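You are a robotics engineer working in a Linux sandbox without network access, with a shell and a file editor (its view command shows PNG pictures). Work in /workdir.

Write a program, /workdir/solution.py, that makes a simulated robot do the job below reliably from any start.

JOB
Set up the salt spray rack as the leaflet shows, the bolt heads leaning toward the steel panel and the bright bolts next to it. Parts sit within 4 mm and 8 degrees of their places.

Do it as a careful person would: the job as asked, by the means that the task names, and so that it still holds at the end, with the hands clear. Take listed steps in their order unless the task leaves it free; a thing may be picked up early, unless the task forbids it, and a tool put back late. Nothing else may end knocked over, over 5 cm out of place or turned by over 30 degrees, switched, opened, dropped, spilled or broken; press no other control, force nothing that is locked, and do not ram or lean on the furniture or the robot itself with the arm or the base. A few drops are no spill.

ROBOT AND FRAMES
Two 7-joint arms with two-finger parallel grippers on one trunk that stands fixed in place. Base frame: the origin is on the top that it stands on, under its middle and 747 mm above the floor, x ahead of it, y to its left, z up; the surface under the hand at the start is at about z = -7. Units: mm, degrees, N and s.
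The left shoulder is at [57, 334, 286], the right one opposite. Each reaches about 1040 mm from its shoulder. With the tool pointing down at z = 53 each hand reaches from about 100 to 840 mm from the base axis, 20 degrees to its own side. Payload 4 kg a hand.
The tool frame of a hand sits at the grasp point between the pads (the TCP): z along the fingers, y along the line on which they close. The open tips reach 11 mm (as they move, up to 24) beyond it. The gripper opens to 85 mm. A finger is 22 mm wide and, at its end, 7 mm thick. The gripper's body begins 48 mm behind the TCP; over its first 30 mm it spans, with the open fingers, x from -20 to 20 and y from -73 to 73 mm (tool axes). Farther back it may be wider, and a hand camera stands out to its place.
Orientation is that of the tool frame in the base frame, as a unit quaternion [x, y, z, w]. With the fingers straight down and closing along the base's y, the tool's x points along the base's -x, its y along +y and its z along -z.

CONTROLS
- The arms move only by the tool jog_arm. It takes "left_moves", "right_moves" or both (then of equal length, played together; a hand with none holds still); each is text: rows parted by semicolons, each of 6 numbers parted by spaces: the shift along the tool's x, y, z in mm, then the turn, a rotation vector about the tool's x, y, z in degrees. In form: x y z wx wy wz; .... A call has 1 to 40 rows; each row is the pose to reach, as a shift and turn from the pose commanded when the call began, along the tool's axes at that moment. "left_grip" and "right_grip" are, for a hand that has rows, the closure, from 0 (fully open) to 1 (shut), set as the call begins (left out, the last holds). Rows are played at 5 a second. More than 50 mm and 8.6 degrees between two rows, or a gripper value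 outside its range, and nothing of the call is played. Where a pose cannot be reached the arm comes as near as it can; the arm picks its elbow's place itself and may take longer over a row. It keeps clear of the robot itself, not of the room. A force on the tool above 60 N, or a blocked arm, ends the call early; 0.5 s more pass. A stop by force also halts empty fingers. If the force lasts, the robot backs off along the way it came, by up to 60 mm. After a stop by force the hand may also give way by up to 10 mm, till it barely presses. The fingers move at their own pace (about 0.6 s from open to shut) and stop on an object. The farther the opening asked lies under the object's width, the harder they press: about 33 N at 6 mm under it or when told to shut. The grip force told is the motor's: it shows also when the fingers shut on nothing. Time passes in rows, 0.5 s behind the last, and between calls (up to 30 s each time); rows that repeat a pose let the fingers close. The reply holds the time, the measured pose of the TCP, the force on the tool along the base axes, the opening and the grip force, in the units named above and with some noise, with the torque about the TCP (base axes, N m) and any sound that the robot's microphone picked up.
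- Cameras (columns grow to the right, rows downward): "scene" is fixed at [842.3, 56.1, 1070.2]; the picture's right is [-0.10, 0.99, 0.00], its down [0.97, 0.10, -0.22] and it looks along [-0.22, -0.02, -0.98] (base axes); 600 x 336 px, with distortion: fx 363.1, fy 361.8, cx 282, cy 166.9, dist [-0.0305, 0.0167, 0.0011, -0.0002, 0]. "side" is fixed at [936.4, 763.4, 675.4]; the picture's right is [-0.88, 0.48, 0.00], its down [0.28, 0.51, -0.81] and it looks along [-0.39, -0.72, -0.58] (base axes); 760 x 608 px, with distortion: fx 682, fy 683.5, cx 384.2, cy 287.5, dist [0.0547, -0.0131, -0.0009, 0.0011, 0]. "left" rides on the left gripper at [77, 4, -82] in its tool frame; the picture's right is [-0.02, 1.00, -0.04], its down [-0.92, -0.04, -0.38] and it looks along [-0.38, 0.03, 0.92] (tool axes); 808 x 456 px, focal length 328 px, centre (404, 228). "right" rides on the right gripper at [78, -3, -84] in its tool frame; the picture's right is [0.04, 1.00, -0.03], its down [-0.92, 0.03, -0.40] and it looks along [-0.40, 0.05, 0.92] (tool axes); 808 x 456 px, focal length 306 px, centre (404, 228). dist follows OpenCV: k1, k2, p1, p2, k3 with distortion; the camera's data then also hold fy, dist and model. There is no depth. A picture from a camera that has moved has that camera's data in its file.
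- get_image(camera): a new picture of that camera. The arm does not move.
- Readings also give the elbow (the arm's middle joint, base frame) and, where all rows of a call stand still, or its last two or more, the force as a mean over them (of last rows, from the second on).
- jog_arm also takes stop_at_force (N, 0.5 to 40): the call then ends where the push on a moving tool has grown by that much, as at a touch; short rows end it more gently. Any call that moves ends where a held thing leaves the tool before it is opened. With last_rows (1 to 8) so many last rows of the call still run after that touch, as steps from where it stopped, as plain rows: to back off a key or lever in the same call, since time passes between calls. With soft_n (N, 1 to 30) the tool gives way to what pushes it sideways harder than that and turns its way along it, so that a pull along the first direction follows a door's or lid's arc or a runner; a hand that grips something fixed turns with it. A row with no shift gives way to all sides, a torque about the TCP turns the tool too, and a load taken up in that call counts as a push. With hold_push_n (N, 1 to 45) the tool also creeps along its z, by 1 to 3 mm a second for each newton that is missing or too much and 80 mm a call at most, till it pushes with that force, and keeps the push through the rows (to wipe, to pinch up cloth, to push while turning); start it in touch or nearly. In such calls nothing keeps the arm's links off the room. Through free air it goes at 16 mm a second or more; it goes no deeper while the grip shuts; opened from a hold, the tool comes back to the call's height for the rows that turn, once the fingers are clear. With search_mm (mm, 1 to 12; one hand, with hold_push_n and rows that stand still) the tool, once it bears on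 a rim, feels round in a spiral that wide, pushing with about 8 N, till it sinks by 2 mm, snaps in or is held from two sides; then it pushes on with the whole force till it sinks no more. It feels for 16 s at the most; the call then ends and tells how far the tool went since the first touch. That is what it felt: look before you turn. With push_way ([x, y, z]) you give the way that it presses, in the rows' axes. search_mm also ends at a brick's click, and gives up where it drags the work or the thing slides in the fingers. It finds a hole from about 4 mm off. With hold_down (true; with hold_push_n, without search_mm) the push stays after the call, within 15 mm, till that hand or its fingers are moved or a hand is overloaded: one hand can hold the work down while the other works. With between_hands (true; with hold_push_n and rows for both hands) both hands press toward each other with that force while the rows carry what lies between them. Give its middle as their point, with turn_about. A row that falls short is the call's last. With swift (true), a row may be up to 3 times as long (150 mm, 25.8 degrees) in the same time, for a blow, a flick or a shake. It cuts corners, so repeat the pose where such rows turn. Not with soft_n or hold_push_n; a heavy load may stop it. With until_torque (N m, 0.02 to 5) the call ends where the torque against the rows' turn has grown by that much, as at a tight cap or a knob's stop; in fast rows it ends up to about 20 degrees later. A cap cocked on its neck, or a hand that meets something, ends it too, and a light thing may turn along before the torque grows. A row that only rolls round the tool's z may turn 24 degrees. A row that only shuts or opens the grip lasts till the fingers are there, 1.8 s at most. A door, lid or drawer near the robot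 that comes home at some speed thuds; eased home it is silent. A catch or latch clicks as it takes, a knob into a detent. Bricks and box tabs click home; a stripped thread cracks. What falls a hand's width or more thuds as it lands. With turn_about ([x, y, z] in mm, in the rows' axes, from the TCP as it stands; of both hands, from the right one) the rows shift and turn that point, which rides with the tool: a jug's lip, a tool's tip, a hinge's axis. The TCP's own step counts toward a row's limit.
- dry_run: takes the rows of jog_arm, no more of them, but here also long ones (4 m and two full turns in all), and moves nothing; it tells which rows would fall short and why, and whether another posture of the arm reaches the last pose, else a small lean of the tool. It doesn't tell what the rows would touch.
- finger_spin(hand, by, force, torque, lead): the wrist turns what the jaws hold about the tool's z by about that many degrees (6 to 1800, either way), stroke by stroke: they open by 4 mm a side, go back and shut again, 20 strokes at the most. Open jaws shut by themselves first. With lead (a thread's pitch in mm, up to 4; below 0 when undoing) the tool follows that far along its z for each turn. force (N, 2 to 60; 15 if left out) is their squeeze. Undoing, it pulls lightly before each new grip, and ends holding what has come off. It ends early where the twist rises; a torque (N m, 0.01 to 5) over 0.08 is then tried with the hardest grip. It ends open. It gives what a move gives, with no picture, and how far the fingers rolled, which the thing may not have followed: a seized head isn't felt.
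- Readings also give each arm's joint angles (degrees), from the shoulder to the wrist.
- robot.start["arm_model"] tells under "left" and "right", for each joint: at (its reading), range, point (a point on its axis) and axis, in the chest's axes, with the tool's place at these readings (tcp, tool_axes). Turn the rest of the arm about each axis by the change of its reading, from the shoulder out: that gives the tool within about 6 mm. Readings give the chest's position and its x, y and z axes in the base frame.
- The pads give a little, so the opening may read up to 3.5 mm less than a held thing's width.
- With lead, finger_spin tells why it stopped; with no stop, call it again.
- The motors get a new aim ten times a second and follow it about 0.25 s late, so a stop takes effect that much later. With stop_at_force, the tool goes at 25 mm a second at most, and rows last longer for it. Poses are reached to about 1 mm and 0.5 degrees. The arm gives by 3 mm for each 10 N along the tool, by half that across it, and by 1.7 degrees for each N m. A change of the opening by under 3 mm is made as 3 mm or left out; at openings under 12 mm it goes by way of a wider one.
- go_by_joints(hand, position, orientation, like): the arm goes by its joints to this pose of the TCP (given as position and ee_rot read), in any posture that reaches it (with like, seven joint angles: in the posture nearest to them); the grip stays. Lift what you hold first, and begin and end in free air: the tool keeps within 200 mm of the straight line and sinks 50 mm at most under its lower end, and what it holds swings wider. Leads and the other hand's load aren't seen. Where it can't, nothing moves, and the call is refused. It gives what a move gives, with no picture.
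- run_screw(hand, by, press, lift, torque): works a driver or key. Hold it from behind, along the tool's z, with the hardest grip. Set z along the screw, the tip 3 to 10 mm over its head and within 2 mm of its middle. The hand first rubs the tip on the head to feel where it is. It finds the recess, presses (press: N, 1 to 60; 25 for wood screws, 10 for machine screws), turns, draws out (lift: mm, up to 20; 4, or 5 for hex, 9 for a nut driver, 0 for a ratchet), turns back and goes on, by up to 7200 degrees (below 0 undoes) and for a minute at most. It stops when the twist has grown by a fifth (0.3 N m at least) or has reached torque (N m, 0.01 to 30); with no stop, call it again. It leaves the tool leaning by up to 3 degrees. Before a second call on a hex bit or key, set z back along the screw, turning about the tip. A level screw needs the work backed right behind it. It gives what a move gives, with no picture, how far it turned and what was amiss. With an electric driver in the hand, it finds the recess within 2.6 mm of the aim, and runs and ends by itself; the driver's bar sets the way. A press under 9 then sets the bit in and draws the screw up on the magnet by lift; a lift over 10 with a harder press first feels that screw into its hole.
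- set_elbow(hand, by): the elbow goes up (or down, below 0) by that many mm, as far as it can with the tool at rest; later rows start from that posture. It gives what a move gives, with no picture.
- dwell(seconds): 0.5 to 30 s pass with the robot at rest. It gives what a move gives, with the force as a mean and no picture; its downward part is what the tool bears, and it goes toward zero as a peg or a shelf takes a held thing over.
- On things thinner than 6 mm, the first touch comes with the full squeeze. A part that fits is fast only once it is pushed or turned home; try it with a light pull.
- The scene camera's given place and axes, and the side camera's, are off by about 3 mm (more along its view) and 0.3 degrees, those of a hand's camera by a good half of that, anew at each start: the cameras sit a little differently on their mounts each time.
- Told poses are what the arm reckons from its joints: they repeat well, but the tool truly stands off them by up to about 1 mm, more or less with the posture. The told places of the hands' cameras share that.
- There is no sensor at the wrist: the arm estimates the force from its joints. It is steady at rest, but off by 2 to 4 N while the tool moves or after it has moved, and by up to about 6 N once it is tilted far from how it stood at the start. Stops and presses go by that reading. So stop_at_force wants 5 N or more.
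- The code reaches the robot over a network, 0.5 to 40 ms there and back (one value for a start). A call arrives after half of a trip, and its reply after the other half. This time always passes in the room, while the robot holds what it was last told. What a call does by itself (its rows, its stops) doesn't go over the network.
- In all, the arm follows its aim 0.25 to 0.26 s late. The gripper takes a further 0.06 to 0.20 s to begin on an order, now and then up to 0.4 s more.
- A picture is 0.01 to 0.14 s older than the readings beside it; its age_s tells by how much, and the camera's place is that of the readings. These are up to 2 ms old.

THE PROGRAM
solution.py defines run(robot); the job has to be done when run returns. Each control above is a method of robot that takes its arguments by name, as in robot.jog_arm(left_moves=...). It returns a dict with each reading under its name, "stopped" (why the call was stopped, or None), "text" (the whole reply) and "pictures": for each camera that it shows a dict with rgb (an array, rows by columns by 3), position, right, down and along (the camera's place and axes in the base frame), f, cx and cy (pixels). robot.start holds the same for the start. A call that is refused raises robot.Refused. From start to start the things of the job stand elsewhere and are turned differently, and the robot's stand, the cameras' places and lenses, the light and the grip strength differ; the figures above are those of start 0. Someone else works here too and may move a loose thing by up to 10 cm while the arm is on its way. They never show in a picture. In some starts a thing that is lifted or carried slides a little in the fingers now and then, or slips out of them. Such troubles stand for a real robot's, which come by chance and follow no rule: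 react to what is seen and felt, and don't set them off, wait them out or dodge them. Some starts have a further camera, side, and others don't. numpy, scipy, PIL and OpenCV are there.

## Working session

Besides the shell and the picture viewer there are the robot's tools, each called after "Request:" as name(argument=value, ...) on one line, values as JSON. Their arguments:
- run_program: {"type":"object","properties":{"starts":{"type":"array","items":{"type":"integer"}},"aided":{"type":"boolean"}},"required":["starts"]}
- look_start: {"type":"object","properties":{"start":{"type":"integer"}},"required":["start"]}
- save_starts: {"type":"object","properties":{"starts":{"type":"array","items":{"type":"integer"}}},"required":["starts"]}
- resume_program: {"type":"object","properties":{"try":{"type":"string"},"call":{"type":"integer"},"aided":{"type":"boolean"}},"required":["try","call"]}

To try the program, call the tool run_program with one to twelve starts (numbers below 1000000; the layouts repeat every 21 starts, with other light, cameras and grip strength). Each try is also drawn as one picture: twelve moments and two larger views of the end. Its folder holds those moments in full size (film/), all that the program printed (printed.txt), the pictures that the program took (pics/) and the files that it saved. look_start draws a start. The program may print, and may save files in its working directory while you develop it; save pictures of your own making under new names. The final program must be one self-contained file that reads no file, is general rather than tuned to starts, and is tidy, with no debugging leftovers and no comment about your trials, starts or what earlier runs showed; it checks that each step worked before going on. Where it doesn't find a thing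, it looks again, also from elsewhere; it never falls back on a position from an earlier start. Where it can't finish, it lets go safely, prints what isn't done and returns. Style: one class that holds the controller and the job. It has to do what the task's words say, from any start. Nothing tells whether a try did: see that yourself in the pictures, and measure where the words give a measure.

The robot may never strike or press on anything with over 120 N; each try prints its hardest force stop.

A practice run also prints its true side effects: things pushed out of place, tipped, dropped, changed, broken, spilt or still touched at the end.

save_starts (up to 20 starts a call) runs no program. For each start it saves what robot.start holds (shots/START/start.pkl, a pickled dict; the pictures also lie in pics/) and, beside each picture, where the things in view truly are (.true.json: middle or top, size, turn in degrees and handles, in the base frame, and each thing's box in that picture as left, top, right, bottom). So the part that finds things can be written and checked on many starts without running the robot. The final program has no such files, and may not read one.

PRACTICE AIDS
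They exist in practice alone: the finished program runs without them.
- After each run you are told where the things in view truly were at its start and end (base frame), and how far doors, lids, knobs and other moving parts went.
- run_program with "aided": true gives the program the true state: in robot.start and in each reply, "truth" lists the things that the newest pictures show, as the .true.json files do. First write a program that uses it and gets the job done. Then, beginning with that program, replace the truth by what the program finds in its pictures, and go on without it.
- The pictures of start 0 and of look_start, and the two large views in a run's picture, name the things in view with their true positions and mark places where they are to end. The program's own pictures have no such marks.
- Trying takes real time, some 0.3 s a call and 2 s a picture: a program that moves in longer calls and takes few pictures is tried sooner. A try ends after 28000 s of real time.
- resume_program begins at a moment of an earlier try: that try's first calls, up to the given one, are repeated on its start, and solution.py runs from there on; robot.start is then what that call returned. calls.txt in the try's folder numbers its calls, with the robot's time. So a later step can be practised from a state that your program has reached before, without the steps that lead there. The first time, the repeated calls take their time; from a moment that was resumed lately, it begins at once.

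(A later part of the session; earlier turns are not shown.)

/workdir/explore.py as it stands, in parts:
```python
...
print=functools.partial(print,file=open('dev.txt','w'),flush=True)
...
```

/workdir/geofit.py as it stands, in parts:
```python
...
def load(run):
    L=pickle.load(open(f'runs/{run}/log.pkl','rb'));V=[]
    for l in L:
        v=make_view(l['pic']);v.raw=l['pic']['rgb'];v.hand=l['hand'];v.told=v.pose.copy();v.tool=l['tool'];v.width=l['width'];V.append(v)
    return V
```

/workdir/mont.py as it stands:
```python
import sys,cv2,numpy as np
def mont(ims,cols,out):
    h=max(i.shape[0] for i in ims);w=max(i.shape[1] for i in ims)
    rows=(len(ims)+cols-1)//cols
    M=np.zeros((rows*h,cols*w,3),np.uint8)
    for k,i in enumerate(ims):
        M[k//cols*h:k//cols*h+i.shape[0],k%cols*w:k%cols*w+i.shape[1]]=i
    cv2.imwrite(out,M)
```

```bash
cd /workdir && cat src/a_geo.py src/b_shapes.py src/d_vision.py
```

```text
"""Builds the salt spray rack with two arms, guided by the hand cameras and by touch."""
from itertools import product
from types import SimpleNamespace as Record

import cv2
import numpy as np
from scipy.spatial import ConvexHull
from scipy.spatial.transform import Rotation

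HANDS = ("left", "right")
SIDE = {"left": 1.0, "right": -1.0}
OTHER = {"left": "right", "right": "left"}
X, Y, Z = np.eye(3)


# ---------------------------------------------------------------- poses (4 x 4, mm, degrees)

def shift(x=0.0, y=0.0, z=0.0):
    pose = np.eye(4)
    pose[:3, 3] = x, y, z
    return pose


def turn(x=0.0, y=0.0, z=0.0):
    """Pose that turns by a rotation vector."""
    pose = np.eye(4)
    pose[:3, :3] = cv2.Rodrigues(np.radians(np.array([x, y, z], float)))[0]
    return pose


def inverse(pose):
    back = np.eye(4)
    back[:3, :3] = pose[:3, :3].T
    back[:3, 3] = -pose[:3, 3] @ pose[:3, :3]
    return back


def to_pose(step):
    return shift(*step[:3]) @ turn(*step[3:])


def to_step(pose):
    return np.r_[pose[:3, 3], Rotation.from_matrix(pose[:3, :3]).as_rotvec(degrees=True)]


def apply(pose, points):
    return np.asarray(points, float) @ pose[:3, :3].T + pose[:3, 3]


def length(vectors):
    return np.linalg.norm(vectors, axis=-1)


def unit(vectors):
    return vectors / np.maximum(length(vectors), 1e-9)[..., None]


def angle(a, b):
    return np.degrees(np.arccos(np.clip(np.sum(unit(a) * unit(b), axis=-1), -1, 1)))


def swing(a, b):
    """Shortest turn, as a rotation vector, that takes direction a to direction b."""
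    return unit(np.cross(a, b)) * angle(a, b)


def placed(pose, position):
    moved = pose.copy()
    moved[:3, 3] = position
    return moved


FINGERS_DOWN = turn(y=180)


def lean_and_yaw(tool):
    lean = swing(-Z, tool[:3, 2])
    upright = turn(*-lean) @ tool
    return lean, np.degrees(np.arctan2(-upright[0, 1], upright[1, 1]))


def tool_pose(position, lean, yaw):
    return placed(turn(*lean) @ turn(z=yaw) @ FINGERS_DOWN, position)


# ---------------------------------------------------------------- shapes
# A shape has convex solids (corner points), edges (point, direction) and rounds (point on the
# axis, axis, radius, slope), whose outline depends on where they are seen from.

def piece(solids=(), edges=(), rounds=()):
    return Record(solids=list(solids), edges=np.reshape(edges, (-1, 6)), rounds=np.reshape(rounds, (-1, 8)))


def union(*pieces):
    return piece([solid for p in pieces for solid in p.solids],
                 np.vstack([p.edges for p in pieces]), np.vstack([p.rounds for p in pieces]))


def moved(shape, pose, scale=1.0):
    def carry(rows):
        rows = rows.copy()
        rows[:, :3] = apply(pose, rows[:, :3] * scale)
        rows[:, 3:6] = rows[:, 3:6] @ pose[:3, :3].T
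        rows[:, 6:7] *= scale
        return rows
    return piece([apply(pose, solid * scale) for solid in shape.solids], carry(shape.edges), carry(shape.rounds))


def spread(size, pitch):
    """Fractions that divide a stretch evenly."""
    count = int(size / pitch + 0.37)
    return (np.arange(count) + 0.5) / max(count, 1)


def lines(starts, ends, pitch):
    return piece(edges=[np.r_[a + t * (b - a), unit(b - a)]
                        for a, b in zip(starts, ends) for t in spread(length(b - a), pitch)])


def level(outline, z):
    return np.array([(x, y, z) for x, y in outline], float)


def loop(outline, z, pitch=3.0):
    return lines(level(outline, z), np.roll(level(outline, z), 1, axis=0), pitch)


def rectangle(x0, x1, y0, y1):
    return [(x0, y0), (x1, y0), (x1, y1), (x0, y1)]


def polygon(radius, corners):
    angles = np.arange(corners) * 2 * np.pi / corners
    return np.c_[np.cos(angles), np.sin(angles)] * radius


def block(outline, z0, z1):
    return piece([np.vstack([level(outline, z0), level(outline, z1)])])


def frame(outline, z0, z1, pitch=3.0):
    return union(loop(outline, z0, pitch), loop(outline, z1, pitch),
                 lines(level(outline, z0), level(outline, z1), pitch))


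def prism(outline, z0, z1, pitch=3.0):
    return union(block(outline, z0, z1), frame(outline, z0, z1, pitch))


def circle(radius, z, x=0.0, y=0.0):
    ring = level(polygon(1.0, int(12.37 + 1.5 * radius)), 0)
    return piece(edges=np.c_[ring * radius + (x, y, z), np.cross(Z, ring)])


def cone(r0, z0, r1, z1):
    corners = 12 if max(r0, r1) < 25 else 20
    solid = np.vstack([level(polygon(r0, corners), z0), level(polygon(r1, corners), z1)])
    return piece([solid], rounds=[(0, 0, z0 + t * (z1 - z0), 0, 0, 1, r0 + t * (r1 - r0), (r1 - r0) / (z1 - z0))
                                  for t in spread(z1 - z0, 3.0)])


def skin(corners, pitch):
    """Points all over the surface of a convex solid."""
    points = [corners]
    for a, b, c in corners[ConvexHull(corners).simplices]:
        n = int(2 * max(length(b - a), length(c - a)) / pitch) + 1
        i, j = np.triu_indices(n + 1)
        points.append(a + np.outer(i / n, b - a) + np.outer((j - i) / n, c - a))
    points = np.vstack(points)
    keep = np.unique(np.round(points / pitch), axis=0, return_index=True)[1]
    return points[np.union1d(keep, np.arange(len(corners)))]


def finish(shape, scale=1.0, pitch=None):
    """Scales a shape and adds what sight lines and clearances are computed from."""
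    shape = moved(shape, np.eye(4), scale)
    shape.planes = [np.unique(ConvexHull(solid).equations.round(5), axis=0) for solid in shape.solids]
    shape.low = np.array([solid.min(axis=0) for solid in shape.solids])
    shape.high = np.array([solid.max(axis=0) for solid in shape.solids])
    shape.corners = np.vstack(shape.solids)
    if pitch:
        shape.skin = np.vstack([skin(solid, pitch) for solid in shape.solids])
    return shape


def contour(shape, eye):
    """Edge points and their directions for an eye given in the shape's frame."""
    centre, axis, radius, slope = np.split(shape.rounds, [3, 6, 7], axis=1)
    height = np.sum((eye - centre) * axis, axis=1, keepdims=True)
    toward = eye - centre - height * axis
    cos = (radius + slope * height) / np.maximum(length(toward)[:, None], 1e-6)
    seen = np.abs(cos[:, 0]) < 0.97
    rows = [shape.edges]
    for side in (1, -1):
        out = cos * unit(toward) + side * np.sqrt(np.maximum(1 - cos ** 2, 0)) * np.cross(axis, unit(toward))
        rows.append(np.c_[centre + radius * out, unit(axis + slope * out)][seen])
    rows = np.vstack(rows)
    return rows[:, :3], rows[:, 3:]


def hidden(points, eye, bodies, margin=-0.15):
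    """Which points have a body (shape, pose), grown by the margin, between them and the eye."""
    covered = np.zeros(len(points), bool)
    for shape, pose in bodies:
        start, end = apply(inverse(pose), points), apply(inverse(pose), eye)
        rays = unit(start - end)
        middles = (shape.low + shape.high) / 2 - end
        radii = length(shape.high - shape.low) / 2 + abs(margin)
        near = length(middles) ** 2 - (rays @ middles.T) ** 2 < radii ** 2
        for k in np.flatnonzero(near.any(axis=0)):
            index = np.flatnonzero(near[:, k] & ~covered)
            normals, offsets = shape.planes[k][:, :3], shape.planes[k][:, 3] - margin
            outside = start[index] @ normals.T + offsets
            rate = end @ normals.T + offsets - outside
            at = -outside / np.where(np.abs(rate) < 1e-9, 1e-9, rate)
            enter = np.where(rate <= -1e-9, at, 0).max(axis=1, initial=0)
            leave = np.where(rate > -1e-9, at, 1).min(axis=1, initial=1)
            covered[index] = enter < leave
    return covered


def distances(points, bodies, limit):
    """About how far each point is from the nearest body, up to a limit; negative inside."""
    nearest = np.full(len(points), float(limit))
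    for shape, pose in bodies:
        local = apply(inverse(pose), points)
        close = np.all((shape.low - limit < local.max(axis=0)) & (shape.high + limit > local.min(axis=0)), axis=1)
        for k in np.flatnonzero(close):
            index = np.arange(len(local))
            for axis in (2, 1, 0):
                along = local[index, axis]
                index = index[(along > shape.low[k, axis] - limit) & (along < shape.high[k, axis] + limit)]
            outside = (local[index] @ shape.planes[k][:, :3].T + shape.planes[k][:, 3]).max(axis=1)
            nearest[index] = np.minimum(nearest[index], outside)
    return nearest


# ---------------------------------------------------------------- fitting shapes to pictures

def make_view(picture):
    """A picture as a pinhole camera with its colour gradients."""
    rgb = np.ascontiguousarray(picture["rgb"], dtype=np.uint8)
    focal, centre = picture["f"], np.array([picture["cx"], picture["cy"]]) - 0.5
    if "dist" in picture:
        lens = np.array([[focal, 0, centre[0]], [0, picture.get("fy", focal), centre[1]], [0, 0, 1]])
        ideal = lens.copy()
        ideal[1, 1] = focal
        rgb = cv2.undistort(rgb, lens, np.asarray(picture["dist"], float), None, ideal)
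    pose = shift(*picture["position"])
    pose[:3, :3] = Rotation.from_matrix(np.c_[picture["right"], picture["down"], picture["along"]]).as_matrix()
    smooth = cv2.GaussianBlur(rgb.astype(np.float32), (0, 0), 0.8)
    slopes = [cv2.Sobel(smooth, -1, dx, 1 - dx, scale=0.125) for dx in (1, 0)]
    noise = float(np.median(length(slopes[0][::3, ::3])))
    return Record(rgb=smooth, slopes=slopes, faint=max(2.0, 2.0 * noise), pose=pose, focal=focal, centre=centre,
                  clear=np.ones(rgb.shape[:2], np.uint8))


def project(view, points):
    local = apply(inverse(view.pose), points)
    return local[..., :2] / np.maximum(local[..., 2:], 1.0) * view.focal + view.centre


def sample(image, pixels, outside=0.0):
    """Values of an image at any array of pixel places."""
    flat = np.reshape(pixels, (-1, 2)).astype(np.float32)
    padded = np.vstack([flat, np.zeros((1024 - len(flat) % 1024, 2), np.float32)]).reshape(-1, 1024, 2)
    values = cv2.remap(image, np.clip(padded, -9, 9999), None, cv2.INTER_LINEAR, borderValue=(outside,) * 4)
    return values.reshape(-1, *image.shape[2:])[:len(flat)].reshape(*pixels.shape[:-1], *image.shape[2:])


def visible_edges(view, shape, pose, others=()):
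    eye = view.pose[:3, 3]
    points, directions = contour(shape, apply(inverse(pose), eye))
    keep = sample(view.clear, project(view, apply(pose, points))) > 0
    keep &= np.abs(np.sum(unit(apply(pose, points) - eye) * (directions @ pose[:3, :3].T), axis=1)) < 0.985
    keep[keep] = ~hidden(apply(pose, points[keep]), eye, [(shape, pose)])
    keep[keep] = ~hidden(apply(pose, points[keep]), eye, others)
    return points[keep], directions[keep]


def edge_offsets(view, points, directions, reach):
    """For each model edge point: its normal in the picture and how far along it the picture's edge lies."""
    pixels = project(view, points)
    along = unit(project(view, points + 0.1 * directions) - pixels)
    normal = np.c_[-along[:, 1], along[:, 0]]
    steps = np.arange(-np.ceil(reach) - 1, np.ceil(reach) + 1.5)
    places = pixels[:, None] + steps[:, None] * normal[:, None]
    places = places + np.reshape([-1.0, 1.0], (2, 1, 1, 1)) * along[:, None]
    gx, gy = (sample(slope, places).mean(axis=0) for slope in view.slopes)
    across = length(gx * normal[:, None, :1] + gy * normal[:, None, 1:])
    lengthwise = length(gx * along[:, None, :1] + gy * along[:, None, 1:])
    before, here, after = across[:, :-2], across[:, 1:-1], across[:, 2:]
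    peak = (here >= before) & (here > after) & (here > view.faint) & (lengthwise[:, 1:-1] < 0.5 * here)
    offsets = steps[1:-1] + np.clip(0.5 * (before - after) / np.minimum(before + after - 2 * here, -1e-6), -0.5, 0.5)
    merit = peak * np.sqrt(np.minimum(here, 40)) * np.exp(-(offsets / reach) ** 2)
    best = np.arange(len(points)), merit.argmax(axis=1)
    return normal, offsets[best], np.where(peak[best], here[best], 0)


def edge_equations(view, points, directions, pose, reach):
    """Linear equations for a small step of the pose (in its own axes): rows, pixel offsets and weights."""
    normal, offsets, strength = edge_offsets(view, apply(pose, points), directions @ pose[:3, :3].T, reach)
    to_camera = inverse(view.pose) @ pose
    local = apply(to_camera, points)
    push = np.c_[normal, -np.sum(normal * local[:, :2], axis=1) / local[:, 2]] * view.focal / local[:, 2:]
    push = push @ to_camera[:3, :3]
    return np.c_[push, np.radians(np.cross(points, push))], offsets, np.minimum(strength / 12, 1)


def robust_step(rows, offsets, weights, stiffness, pull, softness):
    step = np.zeros(len(pull))
    for scale in (2.0, 1.4, 1.0, 1.0):
        trust = weights / (1 + ((offsets - rows @ step) / (scale * softness)) ** 2) ** 2
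        information = rows.T @ (rows * trust[:, None]) + stiffness
        step = np.linalg.solve(information, rows.T @ (trust * offsets) + pull)
    return step, information


def fit(shape, pose, views, others=(), slack=(8, 8, 8, 8, 8, 8), reaches=(6, 4, 3, 2, 2)):
    """Moves a shape until its edges lie on those in the pictures. Slack is the doubt about the given pose."""
    start, stiffness = pose, np.diag(np.asarray(slack, float) ** -2)
    for count, reach in enumerate(reaches):
        if count % 2 == 0:
            edges = [visible_edges(view, shape, pose, others) for view in views]
        parts = [edge_equations(view, *seen, pose, reach) for view, seen in zip(views, edges)]
        rows, offsets, weights = (np.concatenate(column) for column in zip(*parts))
        step, information = robust_step(rows, offsets, weights, stiffness,
                                        stiffness @ to_step(inverse(pose) @ start), reach / 2)
        pose = pose @ to_pose(step)
    hits = np.array([np.sum((w > 0) & (np.abs(o - r @ step) < 1.0)) for r, o, w in parts])
    counts = np.array([len(o) for _, o, _ in parts])
    return Record(pose=pose, match=hits.sum() / max(counts.sum(), 1), hits=hits, counts=counts,
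                  doubt=np.sqrt(np.diag(np.linalg.inv(information))))
```

```bash
cd /workdir && cat explore.py tr.py geofit.py; cat G.json; sed -n 1,140p g2.py
```

```text
"""Builds the salt spray rack with two arms, guided by the hand cameras and by touch."""
from itertools import product
from types import SimpleNamespace as Record

import cv2
import numpy as np
from scipy.spatial import ConvexHull
from scipy.spatial.transform import Rotation

HANDS = ("left", "right")
SIDE = {"left": 1.0, "right": -1.0}
OTHER = {"left": "right", "right": "left"}
X, Y, Z = np.eye(3)


# ---------------------------------------------------------------- poses (4 x 4, mm, degrees)

def shift(x=0.0, y=0.0, z=0.0):
    pose = np.eye(4)
    pose[:3, 3] = x, y, z
    return pose


def turn(x=0.0, y=0.0, z=0.0):
    """Pose that turns by a rotation vector."""
    pose = np.eye(4)
    pose[:3, :3] = cv2.Rodrigues(np.radians(np.array([x, y, z], float)))[0]
    return pose


def inverse(pose):
    back = np.eye(4)
    back[:3, :3] = pose[:3, :3].T
    back[:3, 3] = -pose[:3, 3] @ pose[:3, :3]
    return back


def to_pose(step):
    return shift(*step[:3]) @ turn(*step[3:])


def to_step(pose):
    return np.r_[pose[:3, 3], Rotation.from_matrix(pose[:3, :3]).as_rotvec(degrees=True)]


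def apply(pose, points):
    return np.asarray(points, float) @ pose[:3, :3].T + pose[:3, 3]


def length(vectors):
    return np.linalg.norm(vectors, axis=-1)


def unit(vectors):
    return vectors / np.maximum(length(vectors), 1e-9)[..., None]


def angle(a, b):
    return np.degrees(np.arccos(np.clip(np.sum(unit(a) * unit(b), axis=-1), -1, 1)))


def swing(a, b):
    """Shortest turn, as a rotation vector, that takes direction a to direction b."""
    return unit(np.cross(a, b)) * angle(a, b)


def placed(pose, position):
    moved = pose.copy()
    moved[:3, 3] = position
    return moved


FINGERS_DOWN = turn(y=180)


def lean_and_yaw(tool):
    lean = swing(-Z, tool[:3, 2])
    upright = turn(*-lean) @ tool
    return lean, np.degrees(np.arctan2(-upright[0, 1], upright[1, 1]))


def tool_pose(position, lean, yaw):
    return placed(turn(*lean) @ turn(z=yaw) @ FINGERS_DOWN, position)

import time,pickle,functools
print=functools.partial(print,file=open('dev.txt','w'),flush=True)
def posture(h,T,sw=25):
    S=np.array([57,334*SIDE[h],286.]);z=T[:3,2];W=T[:3,3]-309.5*z
    d=length(W-S);n=(W-S)/d;L1,L2=421,314.5
    dd=np.clip(d,200,L1+L2-.1);a=(L1*L1-L2*L2+dd*dd)/(2*dd);r=np.sqrt(L1*L1-a*a)
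    out=unit(np.cross(Z,n));up=np.cross(n,out)
    E=S+a*n+r*(np.cos(np.radians(sw))*up+SIDE[h]*np.sin(np.radians(sw))*out)
    f=unit(W-E);a6=unit(np.cross(f,z));y=-T[:3,1]
    return d,angle(f,z),SIDE[h]*np.degrees(np.arctan2(np.cross(a6,y)@z,a6@y))
class A:
    def __init__(s,r): s.r=r; s.st=r.start; s.log=[]
    def pose(s,h):
        T=shift(*s.st[h+'_position']);T[:3,:3]=Rotation.from_quat(s.st[h+'_ee_rot']).as_matrix();return T
    def play(s,h,Ts,grip=None,**k):
        for i in range(0,len(Ts),20):
            I=inverse(s.pose(h))
            k[h+'_moves']=';'.join(' '.join('%.3f'%v for v in to_step(I@T)) for T in Ts[i:i+20])
            if grip is not None:k[h+'_grip']=grip
            s.st=s.r.jog_arm(**k)
        E=to_step(inverse(s.pose(h))@Ts[-1])
        print(h,len(Ts),s.st['stopped'],E.round(2),s.st[h+'_joint angles'],np.round(posture(h,Ts[-1])),s.st[h+'_ft_force'],s.st[h+'_grip_width'])
    def go(s,h,T,grip=None,over=None,**k):
        P=s.pose(h);l0,y0=lean_and_yaw(P);l1,y1=lean_and_yaw(T)
        want=-SIDE[h]*(posture(h,T)[2]-s.st[h+'_joint angles'][6])
        dy=y1-y0;dy+=360*np.round(((want if over else 0)-dy)/360)
        Ts=[]
        def seg(p0,p1,f0,f1):
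            n=int(max(length(p1-p0)/45,(f1-f0)*(abs(dy)+length(l1-l0))/8.2))+1
            for i in range(1,n+1):
                f=f0+(f1-f0)*i/n
                Ts.append(tool_pose(p0+(p1-p0)*i/n,l0+(l1-l0)*f,y0+dy*f))
        p0,p1=P[:3,3],T[:3,3]
        if over:
            q0=np.r_[p0[:2],max(over,p0[2])];q1=np.r_[p1[:2],max(over,p1[2])]
            seg(p0,q0,0,0);seg(q0,q1,0,1);seg(q1,p1,1,1)
        else: seg(p0,p1,0,1)
        s.play(h,Ts,grip,**k)
    def pic(s,h):
        o=s.r.get_image(camera=h)
        s.log.append(dict(hand=h,pic=o['pictures'][h],tool=s.pose(h),width=s.st[h+'_grip_width'],q=s.st[h+'_joint angles'],truth=o.get('truth')))
def run(robot):
    np.set_printoptions(suppress=True)
    a=A(robot)
    P=sorted([np.array(t['centre']) for t in robot.start['truth'] if 'plate' in t['name']],key=lambda p:p[1])
    o=(P[0]+P[1])/2;o[2]-=45; e=P[1]-P[0]; yaw=np.degrees(np.arctan2(-e[0],e[1]))
    M=shift(*o)@turn(z=yaw)
    def view(h,target,dist,yw,pitch,roll=0):
        R=M@turn(z=yw)@FINGERS_DOWN@turn(x=roll)@turn(y=pitch)
        cam=np.array([77,0,-83.]); al=np.array([-.2,0,.98])
        T=placed(R,apply(M,target)-R[:3,:3]@(cam+dist*al))
        d,j6,j7=posture(h,T)
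        if d>728 or d<300 or j6>115 or abs(j7)>174: print('skip',target,yw,pitch,d,j6,j7);return
        a.go(h,T,over=200); a.go(h,T); a.pic(h)
    for h in ('right','left'):
        g=SIDE[h]
        a.go(OTHER[h],tool_pose([330,-g*450,300],np.zeros(3),g*-60),over=300)
        for yw,pitch,roll,d in [(0,15,0,330),(0,-15,0,260),(0,10,0,210),(-40,0,0,250),(90,10,0,230),(90,-15,0,260),(90,0,25*g,260),(180,15,0,240),(180,40,0,240),(270,0,0,250)]:
            view(h,[20,30*g,20],d,yw*g,pitch,roll)
        view(h,[160,110*g,20],190,0,0)
        view(h,[160,180*g,20],200,90*g,45)
        view(h,[160,30*g,20],170,90*g,45)
        view(h,[95,0,30],170,90*g,45)
        view(h,[95,0,30],180,0,0)
        view(h,[0,200*g,60],200,110*g,50)
        view(h,[95,200*g,50],200,110*g,50)
        view(h,[130,330*g,30],220,110*g,30)
        view(h,[130,330*g,30],220,40*g,0)
        view(h,[130,330*g,30],240,180*g,50)
        view(h,[-50,380*g,60],240,110*g,60)
        view(h,[-50,380*g,60],240,180*g,60)
        view(h,[-50,380*g,60],240,50*g,0)
        view(h,[-60,0,20],250,0,0)
        for w in (70,55,40,30,20,10,0):
            a.go(h,a.pose(h),grip=1-w/85); a.pic(h)
        T=a.pose(h)@shift(3,2,10)
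        print('fine')
        for i in range(4): a.go(h,T,grip=0)
        for dz in (2,2,5,10,20):
            T=T@shift(z=dz); a.go(h,T,stop_at_force=6)
        for dx in (.2,.2,-.4,1):
            T=T@shift(x=dx); a.go(h,T)
    pickle.dump(a.log,open('log.pkl','wb'))
import json,numpy as np,glob
def truth(s):
    best=None
    for f in glob.glob(f'shots/{s}/pics/*.true.json'):
        t=json.load(open(f))['things']
        if best is None or len(t)>len(best): best=t
    return best
def frame(T):
    P=[np.array(t['centre']) for t in T if 'plate' in t['name']]
    P.sort(key=lambda p:p[1])
    o=(P[0]+P[1])/2; ey=P[1]-P[0]; L=np.linalg.norm(ey); ey/=L
    ex=np.array([ey[1],-ey[0],0])
    return o,ex,ey,L
import pickle,json,os,sys
exec(open('src/a_geo.py').read()+open('src/b_shapes.py').read()+open('src/d_vision.py').read())
from mont import mont
np.set_printoptions(suppress=True,precision=2,linewidth=200)
def draw(view,items,box=None,k=3):
    im=np.ascontiguousarray(view.raw[...,::-1])
    if box is None:
        P=np.vstack([project(view,apply(p,s.corners)) for s,p in items]);box=np.r_[np.maximum(P.min(0)-12,0),np.minimum(P.max(0)+12,[808,456])].astype(int)
    x0,y0,x1,y1=box
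    if x1-x0<5 or y1-y0<5: return np.zeros((5,5,3),np.uint8)
    if k>20: k=k/max(x1-x0,y1-y0)
    im=cv2.resize(im[y0:y1,x0:x1],None,fx=k,fy=k,interpolation=cv2.INTER_CUBIC)
    for s,p in items:
        pts,_=visible_edges(view,s,p,items)
        for u in project(view,apply(p,pts)):
            cv2.circle(im,tuple((((u-[x0,y0]+.5)*k-.5)*16).astype(int).tolist()),18,(255,0,255),-1,cv2.LINE_AA,4)
    return im
def load(run):
    L=pickle.load(open(f'runs/{run}/log.pkl','rb'));V=[]
    for l in L:
        v=make_view(l['pic']);v.raw=l['pic']['rgb'];v.hand=l['hand'];v.told=v.pose.copy();v.tool=l['tool'];v.width=l['width'];V.append(v)
    return V
{"kit": {"m0": -79.31450748266022, "m1": 219.29963849650417, "mv": 419.71132584478755, "b0": -70.02537994464329, "b1": 108.0773237930762, "bz": 17.661764946723114, "sl": 55.338986969939846, "sw": 6.292587039573963, "sv": 84.94733154484787, "kv": 126.45828934751721, "kr": 15.55335160134205, "ku": -0.12757030119308552, "kz": 4.0, "hu": -4.955302644967258, "hl": 63.082616245491565, "hv": 215.03031777256584, "hw": 14.028988767219733, "hz": 13.427362106608497, "tu": 75.05435114207586, "tv": 275.03639644747983, "tr": 20.931974554782865, "tri": 15.542292744572652, "tz": 11.419366145824354, "fu": 0.008447398004050734, "fv": 350.050866836854, "fr": 19.93842044233041, "fri": 13.148216200223812, "fz": 19.466791745814845, "bu": 145.1810846093971, "bw": 14.14224058087912, "bv": 320.03482150725523, "bl": 62.04898344738163, "bh": 23.492736080001123, "bp": 42.313333014981, "br": 6.413297250530457, "ru": 165.1819141440522, "rv": 114.94521590507807, "rp": 88.91200975190345, "rl": 14.800013598134399, "rw": 3.9836527806854716, "rz": 9.48940147347317, "pu": 95.18753423512786, "pw": 8.072413689182657, "pl": 29.99344613720258, "ph": 22.06059781821901, "qu":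 107.26890421555478, "qv": 205.01265508165687, "qh": 20.010699657981196, "pg": 2.5670900883071357, "ps": 2.70713102053804, "psl": 26.06990388344707, "pd": 4.713545664896831}, "plate": {"n0": -37.39653636150836, "n1": -22.46331849981907, "n2": 22.631535062841923, "n3": 37.558796752005115, "f": 71.4045147000406, "f0": 71.59028470629265, "t0": 87.95812172469608, "t1": 87.85640427591392, "t2": 79.59209133964977, "w": 6.033888596336811, "l": 54.79821042449029}, "bar": {"l": 99.78418246733362, "b": 77.98845501293411, "w": 16.138605255106633, "t": 7.0150300425803, "tw": 6.867638640613406, "tt": 6.8704384276758335, "p": 48.01338038740419, "r": 6.347000314223051, "a": 20.905351688152965}, "bolt": {"r": 5.695268802270005, "R": 10.238542678192355, "h": 43.46069710050649, "H": 49.173910123106744}, "tube": {"r": 15.034722865431737, "ri": 13.76938415518547, "h": 99.16952548477474}, "funnel": {"r": 12.671180402678322, "z1": 13.573984967946375, "rc": 16.784961230555986, "z2": 26.238715649447524, "rn": 5.171746677384714, "z3": 98.53868238949333, "R": 50.20456386038913, "H": 104.25756576244933}, "panel": {"w": 25.235674975559107, "h": 79.85792546594212}}exec(open('geofit.py').read())
import tr
G=dict(kit=dict(m0=-75,m1=215,mv=420,b0=-70,b1=110,bz=16,sl=55.6,sw=6.5,sv=85,kv=127,kr=15.6,ku=0,kz=4,hu=-4,hl=62,hv=215,hw=13,hz=12,
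  tu=75,tv=275,tr=21,tri=15.5,tz=12,fu=0,fv=350,fr=19.5,fri=12.5,fz=20,bu=145,bw=14,bv=320,bl=61,bh=24,bp=42,br=6.5,ru=166,rv=115,rp=89,rl=15,rw=4,rz=10,
  pu=104.5,pw=7.5,pl=28.5,ph=21,qu=106,qv=205,qh=20,pg=3,ps=1,psl=26,pd=3),
 plate=dict(n0=-40,n1=-24.5,n2=24.5,n3=40,f=66,f0=72,t0=88,t1=82,t2=78,w=6,l=55),
 bar=dict(l=100,b=77,w=16,t=7,tw=7,tt=7,p=45,r=6.5,a=20),
 bolt=dict(r=6,R=10.4,h=45,H=52.5),
 tube=dict(r=15,ri=13,h=100),
 funnel=dict(r=12,z1=14,rc=16,z2=26,rn=6,z3=100,R=50,H=106),
 panel=dict(w=25,h=80))
if os.path.exists('G.json'):
    for k,g in json.load(open('G.json')).items(): G[k].update(g)
SIDEWAYS=turn(x=90)  # outline (u,z), extruded along -v
def build(k,g):
    g=Record(**g)
    if k=='kit':
        P=[block(rectangle(g.m0,g.m1,-g.mv,g.mv),-8,0),loop(rectangle(g.m0,g.m1,-g.mv,g.mv),0,12),prism(rectangle(g.b0,g.b1,-150,150),0,g.bz,6)]
        for s in(1,-1):
            P+=[loop(rectangle(-g.sl,g.sl,s*g.sv-g.sw,s*g.sv+g.sw),g.bz),circle(g.kr,g.bz,g.ku,s*g.kv),prism(rectangle(g.hu-g.hl,g.hu+g.hl,s*g.hv-g.hw,s*g.hv+g.hw),0,g.hz,5),
              prism(rectangle(g.bu-g.bw,g.bu+g.bw,s*g.bv-g.bl,s*g.bv+g.bl),0,g.bh,5)]
            P+=[circle(g.br,g.bh,g.bu,s*g.bv+i*g.bp) for i in(-1,0,1)]
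            for u,v,r,ri,z in((g.tu,g.tv,g.tr,g.tri,g.tz),(g.fu,g.fv,g.fr,g.fri,g.fz)):
                P.append(moved(union(cone(r,0,r,z),circle(r,z),circle(ri,z),circle(r,0)),shift(u,s*v)))
            for i in(1,-1): P.append(moved(prism(rectangle(-g.rl,g.rl,-g.rw,g.rw),0,g.rz),shift(g.ru,s*g.rv+i*g.rp)))
        for u,v,z,h in((g.pu,0,g.bz,g.ph),(g.qu,g.qv,0,g.qh)):
            P.append(moved(union(prism(rectangle(-g.pw,g.pw,-g.pl,g.pl),-4,h),lines(level([(g.pg,-28),(-g.pg,-28)],h),level([(g.pg,28),(-g.pg,28)],h),3),loop(rectangle(-g.ps,g.ps,-g.psl,g.psl),h-g.pd+0)) if 0 else union(block(rectangle(-g.pw,g.pw,-g.pl,g.pl),-4,h-g.pd),*[block(rectangle(i*g.pg,i*g.pw,-g.pl,g.pl),-4,h) for i in(1,-1)],frame(rectangle(-g.pw,g.pw,-g.pl,g.pl),-4,h),lines(level([(g.pg,-28),(-g.pg,-28)],h),level([(g.pg,28),(-g.pg,28)],h),3),loop(rectangle(-g.ps,g.ps,-g.psl,g.psl),h-g.pd,1.5)),shift(u,v,z)@turn(y=-20)))
        return union(*P)
    if k=='plate':
        c=1.5;out=[(-g.l,0)];P=[block(rectangle(-g.l,g.l,0,g.f),-g.w,g.w),block(rectangle(-g.l,0,0,g.f0),-g.w,g.w)]
        for a,b,t,fa,fb in((-g.l,g.n0,g.t0,g.f0,g.f0),(g.n1,g.n2,g.t1,g.f0,g.f),(g.n3,g.l,g.t2,g.f,g.f)):
            tooth=[(a,fa),(a,t-c),(a+c,t),(b-c,t),(b,t-c),(b,fb)];out+=tooth;P.append(block(tooth,-g.w,g.w))
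        out=out[:1]+out[2:-1]+[(g.l,0)]
        return moved(union(frame(out,-g.w,g.w),*P),SIDEWAYS)
    if k=='bar':
        P=[prism(rectangle(-g.w,g.w,-g.b,g.b),-g.t,g.t,4)]+[circle(g.r,g.t,0,i*g.p) for i in(-1,0,1)]
        return union(moved(union(*P),turn(y=g.a)),*[prism(rectangle(-g.tw,g.tw,s*g.b,s*g.l),-g.tt,g.tt) for s in(1,-1)])
    if k=='bolt': return union(cone(g.r,0,g.r,g.h),circle(g.r,0),moved(prism(polygon(g.R,6),g.h,g.H,2.5),turn(z=30)))
    if k=='tube': return union(cone(g.r,0,g.r,g.h),circle(g.r,0),circle(g.r,g.h),circle(g.ri,g.h))
    if k=='funnel': return union(cone(g.r,0,g.r,g.z1),circle(g.r,0),cone(g.rc,g.z1,g.rc,g.z2),circle(g.rc,g.z1),circle(g.rc,g.z2),circle(g.rn,g.z2),cone(g.rn,g.z2,g.R,g.z3),cone(g.R,g.z3,g.R,g.H),circle(g.R,g.z3),circle(g.R,g.H))
    if k=='panel': return prism(rectangle(-.5,.5,-g.w,g.w),0,g.h)
H=dict(plate=44,bar=0,bolt=26.25,tube=50,funnel=53,panel=40)
def setup(run,st):
    V=load(run);T=tr.truth(st);o,ex,ey,L=tr.frame(T);s=L/430;a=np.degrees(np.arctan2(ex[1],ex[0]))
    O=[['kit',shift(o[0],o[1],o[2]-47*s)@turn(z=a)@shift(x=4*s)]]
    for t in T:
        k=[k for k in H if k in t['name']]
        if not k: continue
        k=k[0];p=shift(*t['centre'])@turn(z=t['yaw']-(90 if k in('plate','bar','panel') else 0))@turn(y=-t['tilt'])@shift(z=-H[k]*s)
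        O.append([k,p])
    return Record(V=[v for v in V if v.width>80],s=s,O=O,he={h:np.eye(4) for h in HANDS},dv=None)
if __name__=='__main__':
  R=[setup('005_start1',1),setup('005_start8',8)]
  for r in R:
    r.dv=[np.zeros(6) for v in r.V]
    for v in r.V:
        dark=np.max([w.rgb.max(2) for w in r.V if w.hand==v.hand],axis=0) if not hasattr(v,'done') else None
        if dark is not None:
            m=(dark<110).astype(np.uint8);m[:250]=0;m=1-cv2.dilate(m,np.ones((25,25),np.uint8));m[:4]=0;m[-4:]=0;m[:,:4]=0;m[:,-4:]=0
            for w in r.V:
                if w.hand==v.hand: w.clear=m;w.done=1
  if os.path.exists('R.pkl'):
    for r,q in zip(R,pickle.load(open('R.pkl','rb'))): r.s,r.O,r.he,r.dv=q
  for it,(reach,gs) in enumerate(eval(sys.argv[1])):
    idx={};n=0;prior=[];pull=[]
    def add(key,sig,val=None):
        global n
        idx[key]=np.arange(n,n+len(sig));n+=len(sig);prior.extend(sig);pull.extend(np.zeros(len(sig)) if val is None else -val)
    for k in G: add(k,[gs]*len(G[k]))
    for i,r in enumerate(R):
        add((i,'s'),[.01])
        for h in HANDS: add((i,h),[3]*3+[.4]*3,to_step(r.he[h]))
        for j in range(len(r.O)): add((i,'o',j),[3]*6)
        for j in range(len(r.V)): add((i,'v',j),[.15]*3+[.015]*3,r.dv[j])
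    A=np.diag(np.array(prior)**-2.);b=A@np.array(pull)
    S={k:build(k,G[k]) for k in G};D={k:[build(k,{**G[k],p:G[k][p]+1e-5}) for p in G[k]] for k in G}
    stat={k:[] for k in G}
    for i,r in enumerate(R):
        F={k:finish(S[k],r.s) for k in G};bodies=[(F[k],p) for k,p in r.O]
        for jv,v in enumerate(r.V):
            v.pose=v.told@r.he[v.hand]@to_pose(r.dv[jv]);eye=v.pose[:3,3]
            for j,(k,p) in enumerate(r.O):
                e=apply(inverse(p),eye)/r.s
                P,Dr=contour(S[k],e);W=apply(p,P*r.s)
                keep=(sample(v.clear,project(v,W))>0)&(apply(inverse(v.pose),W)[:,2]>30)&(length(W-eye)<380)
                if keep.sum()<5: continue
                keep[keep]=~hidden(W[keep],eye,bodies)
                if keep.sum()<5: continue
                rows,off,w=edge_equations(v,P[keep]*r.s,Dr[keep],p,reach)
                tc=inverse(v.pose)@p;pc=rows[:,:3]@tc[:3,:3].T;rc=-np.c_[pc,np.radians(np.cross(apply(tc,P[keep]*r.s),pc))]
                rg=np.array([np.sum((contour(d,e)[0][keep]-P[keep])*rows[:,:3],1)*r.s/1e-5 for d in D[k]]).T
                J=np.c_[rg,np.sum(P[keep]*rows[:,:3],1),rc,rows,rc];ii=np.r_[idx[k],idx[i,'s'],idx[i,v.hand],idx[i,'o',j],idx[i,'v',jv]]
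                ww=w/(1+(off/(reach/2))**2)**2
                A[np.ix_(ii,ii)]+=J.T@(J*ww[:,None]);b[ii]+=J.T@(ww*off);stat[k].append(np.where(w>0,abs(off),9))
    x=np.linalg.solve(A,b)
    for k in G:
        for p,d in zip(G[k],x[idx[k]]): G[k][p]+=d
    for i,r in enumerate(R):
        r.s+=x[idx[i,'s']][0]
        for h in HANDS: r.he[h]=r.he[h]@to_pose(x[idx[i,h]])
        for j in range(len(r.O)): r.O[j][1]=r.O[j][1]@to_pose(x[idx[i,'o',j]])
        for j in range(len(r.V)): r.dv[j]=r.dv[j]+x[idx[i,'v',j]]
  print({k:(round(np.median(np.concatenate(s)),2),round(np.mean(np.concatenate(s)<1),2)) for k,s in stat.items()}.__repr__().replace('np.float64',''))
  for k in G: print(k,' '.join(f'{p}={x:.2f}' for p,x in G[k].items()))
  for r in R: print(r.s,[to_step(r.he[h]) for h in HANDS],np.std(r.dv,axis=0),to_step(r.O[0][1]))
  json.dump(G,open('G.json','w'));pickle.dump([(r.s,r.O,r.he,r.dv) for r in R],open('R.pkl','wb'))
  r=R[1];F={k:finish(build(k,G[k]),r.s) for k in G};B=[(F[k],p) for k,p in r.O]
  mont([draw(r.V[i],B,b,560) for i,b in((12,(230,50,360,180)),(13,(340,110,470,240)),(15,(90,130,380,330)),(11,(430,185,510,265)),(11,(160,120,330,290)),(18,(430,60,600,230)))],3,'v/a.png')
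```

View /workdir/start0/pics/000_side.png

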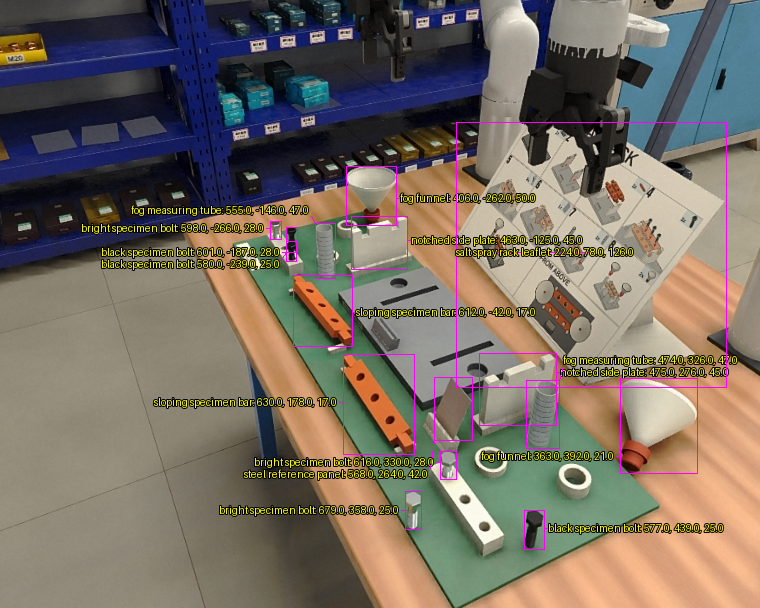

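View /workdir/start0/pics/000_scene.png

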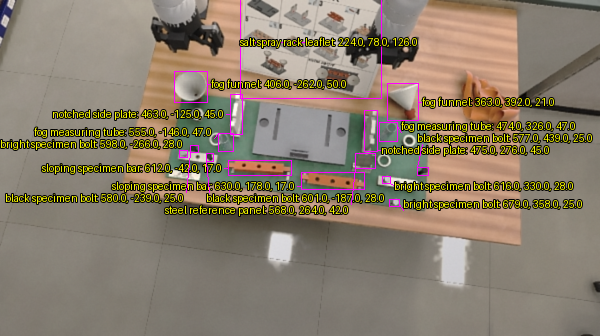

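```bash
cd /workdir && ls v shots/0 shots/0/pics runs runs/006* && python3 -c "
import json
t=json.load(open('shots/0/pics/000_scene.true.json'))
for k in t:
    if k!='things': print(k,t[k])
for x in t['things']: print(x)
"
```

```text
runs:
003_start1
004_start1
004_start8
005_start1
005_start8
006_start1

runs/006_start1:
calls.txt
dev.txt
film
film.png
pics
printed.txt
solution.py

shots/0:
pics
start.pkl

shots/0/pics:
000_left.json
000_left.png
000_left.true.json
000_right.json
000_right.png
000_right.true.json
000_scene.json
000_scene.png
000_scene.true.json
000_side.json
000_side.png
000_side.true.json

v:
a.png
b.png
c.png
m0.png
m1.png
m2.png
m3.png
time_s 0.0
{'name': 'notched side plate', 'centre': [463.0, -125.0, 45.0], 'size': [11.0, 103.0, 82.0], 'yaw': 88.0, 'tilt': 0, 'foot_top_z': [4.0, 86.0], 'box': [230, 94, 242, 134]}
{'name': 'sloping specimen bar', 'centre': [612.0, -42.0, 17.0], 'size': [186.0, 32.0, 22.0], 'yaw': -88.0, 'tilt': 0, 'foot_top_z': [5.0, 28.0], 'box': [228, 160, 291, 175]}
{'name': 'bright specimen bolt', 'centre': [598.0, -266.0, 28.0], 'size': [17.0, 19.0, 49.0], 'yaw': 88.0, 'tilt': 0, 'foot_top_z': [4.0, 53.0], 'box': [179, 150, 187, 157]}
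{'name': 'bright specimen bolt', 'centre': [679.0, 358.0, 25.0], 'size': [17.0, 19.0, 49.0], 'yaw': 25.0, 'tilt': 0, 'foot_top_z': [1.0, 50.0], 'box': [389, 199, 399, 206]}
{'name': 'bright specimen bolt', 'centre': [616.0, 330.0, 28.0], 'size': [17.0, 19.0, 49.0], 'yaw': 157.0, 'tilt': 0, 'foot_top_z': [4.0, 53.0], 'box': [382, 176, 390, 183]}
{'name': 'fog measuring tube', 'centre': [555.0, -146.0, 47.0], 'size': [28.0, 28.0, 93.0], 'yaw': -85.0, 'tilt': 0, 'foot_top_z': [1.0, 94.0], 'box': [218, 133, 233, 151]}
{'name': 'fog funnel', 'centre': [406.0, -262.0, 50.0], 'size': [93.0, 89.0, 99.0], 'yaw': 164.0, 'tilt': 0, 'foot_top_z': [1.0, 100.0], 'box': [174, 71, 207, 102]}
{'name': 'notched side plate', 'centre': [475.0, 276.0, 45.0], 'size': [11.0, 103.0, 82.0], 'yaw': 88.0, 'tilt': 0, 'foot_top_z': [4.0, 86.0], 'box': [364, 110, 377, 151]}
{'name': 'sloping specimen bar', 'centre': [630.0, 178.0, 17.0], 'size': [186.0, 32.0, 22.0], 'yaw': 88.0, 'tilt': 0, 'foot_top_z': [5.0, 28.0], 'box': [301, 172, 364, 189]}
{'name': 'black specimen bolt', 'centre': [601.0, -187.0, 28.0], 'size': [17.0, 19.0, 49.0], 'yaw': -80.0, 'tilt': 0, 'foot_top_z': [4.0, 53.0], 'box': [206, 153, 213, 161]}
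{'name': 'black specimen bolt', 'centre': [580.0, -239.0, 25.0], 'size': [17.0, 19.0, 49.0], 'yaw': -98.0, 'tilt': 0, 'foot_top_z': [1.0, 50.0], 'box': [190, 145, 198, 152]}
{'name': 'black specimen bolt', 'centre': [577.0, 439.0, 25.0], 'size': [17.0, 19.0, 49.0], 'yaw': 133.0, 'tilt': 0, 'foot_top_z': [1.0, 50.0], 'box': [417, 167, 428, 175]}
{'name': 'fog measuring tube', 'centre': [474.0, 326.0, 47.0], 'size': [28.0, 28.0, 93.0], 'yaw': -116.0, 'tilt': 0, 'foot_top_z': [1.0, 94.0], 'box': [379, 122, 397, 141]}
{'name': 'fog funnel', 'centre': [363.0, 392.0, 21.0], 'size': [93.0, 89.0, 99.0], 'yaw': 118.0, 'tilt': 70, 'foot_top_z': [-38.0, 79.0], 'box': [387, 83, 418, 120]}
{'name': 'steel reference panel', 'centre': [568.0, 264.0, 42.0], 'size': [47.0, 1.0, 75.0], 'yaw': 88.0, 'tilt': 20, 'foot_top_z': [7.0, 77.0], 'box': [355, 153, 375, 168]}
{'name': 'salt spray rack leaflet', 'centre': [224.0, 78.0, 126.0], 'size': [420.0, 193.0, 265.0], 'yaw': 82.0, 'tilt': 0, 'foot_top_z': [-7.0, 259.0], 'box': [240, -11, 381, 98]}
```

```bash
cd /workdir && cat show.py mont.py crop.py; ls runs/006_start1/pics | head -30; ls runs/005_start8/pics | grep png | tr '\n' ' '; ls runs/004_start8/pics | grep png | tr '\n' ' '; ls runs/003_start1/pics | grep png | tr '\n' ' '
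```

```text
import sys,glob,cv2,os
from mont import mont
# show.py run scale cols out n1 n2 ...
run,sc,cols,out=sys.argv[1],float(sys.argv[2]),int(sys.argv[3]),sys.argv[4]
d=glob.glob(f'runs/{int(run):03d}_*')[0]
fs=sorted(glob.glob(d+'/pics/*.png'))
if len(sys.argv)>5:
    want=[int(a) for a in sys.argv[5:]]
    fs=[f for w in want for f in fs if int(os.path.basename(f).split('_')[0])==w]
ims=[]
for f in fs:
    im=cv2.imread(f); im=cv2.resize(im,None,fx=sc,fy=sc,interpolation=cv2.INTER_AREA if sc<1 else cv2.INTER_CUBIC)
    cv2.putText(im,os.path.basename(f)[:-4],(5,18),0,.6,(0,255,255),2); ims.append(im)
mont(ims,cols,'v/'+out+'.png')
import sys,cv2,numpy as np
def mont(ims,cols,out):
    h=max(i.shape[0] for i in ims);w=max(i.shape[1] for i in ims)
    rows=(len(ims)+cols-1)//cols
    M=np.zeros((rows*h,cols*w,3),np.uint8)
    for k,i in enumerate(ims):
        M[k//cols*h:k//cols*h+i.shape[0],k%cols*w:k%cols*w+i.shape[1]]=i
    cv2.imwrite(out,M)
import sys,cv2
def crop(p,x0,y0,x1,y1,s,out):
    im=cv2.imread(p)[y0:y1,x0:x1]
    cv2.imwrite(out,cv2.resize(im,None,fx=s,fy=s,interpolation=cv2.INTER_CUBIC))
if __name__=='__main__':
    a=sys.argv
    crop(a[1],*map(int,a[2:6]),float(a[6]),a[7] if len(a)>7 else 'v/c.png')
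000_left.json
000_left.png
000_right.json
000_right.png
000_scene.json
000_scene.png
000_side.json
000_side.png
003_right.json
003_right.png
000_left.png 000_right.png 000_scene.png 000_side.png 005_right.png 008_right.png 012_right.png 015_right.png 019_right.png 022_right.png 026_right.png 029_right.png 033_right.png 037_right.png 042_right.png 047_right.png 051_right.png 054_right.png 059_right.png 064_right.png 068_right.png 071_right.png 075_right.png 079_right.png 082_right.png 085_right.png 087_right.png 089_right.png 091_right.png 093_right.png 095_right.png 098_right.png 117_left.png 121_left.png 124_left.png 127_left.png 131_left.png 134_left.png 137_left.png 141_left.png 144_left.png 149_left.png 154_left.png 157_left.png 160_left.png 165_left.png 169_left.png 173_left.png 176_left.png 179_left.png 183_left.png 186_left.png 189_left.png 191_left.png 194_left.png 196_left.png 198_left.png 200_left.png 202_left.png 204_left.png 000_left.png 000_right.png 000_scene.png 000_side.png 005_right.png 008_right.png 012_right.png 015_right.png 019_right.png 022_right.png 026_right.png 029_right.png 033_right.png 037_right.png 042_right.png 047_right.png 051_right.png 054_right.png 059_right.png 064_right.png 068_right.png 071_right.png 075_right.png 079_right.png 000_left.png 000_right.png 000_scene.png 000_side.png 002_right.png 004_right.png 007_right.png 009_right.png 011_right.png 013_right.png 015_right.png 018_right.png 020_right.png 022_right.png 025_right.png 027_right.png 030_left.png 032_left.png 034_left.png 037_left.png 039_left.png 041_left.png 043_left.png 045_left.png 048_left.png 050_left.png 052_left.png 054_left.png 056_left.png 
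```

View /workdir/v/a.png

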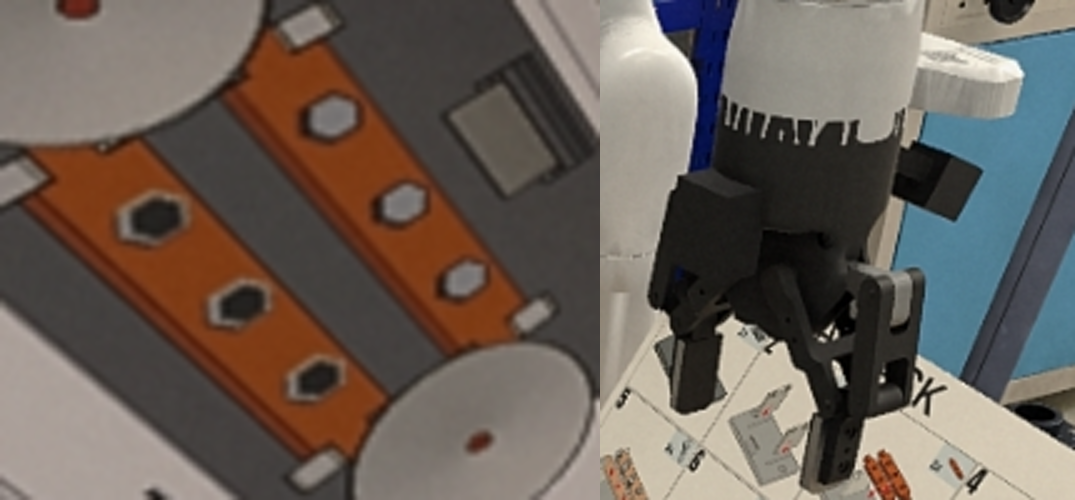

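```bash
cd /workdir && python3 -c "
import cv2
from mont import mont
mont([cv2.imread('runs/005_start8/pics/%s.png'%n) for n in ('005_right','068_right','117_left','169_left')],2,'v/b.png')"
```

```text
(no output)
```

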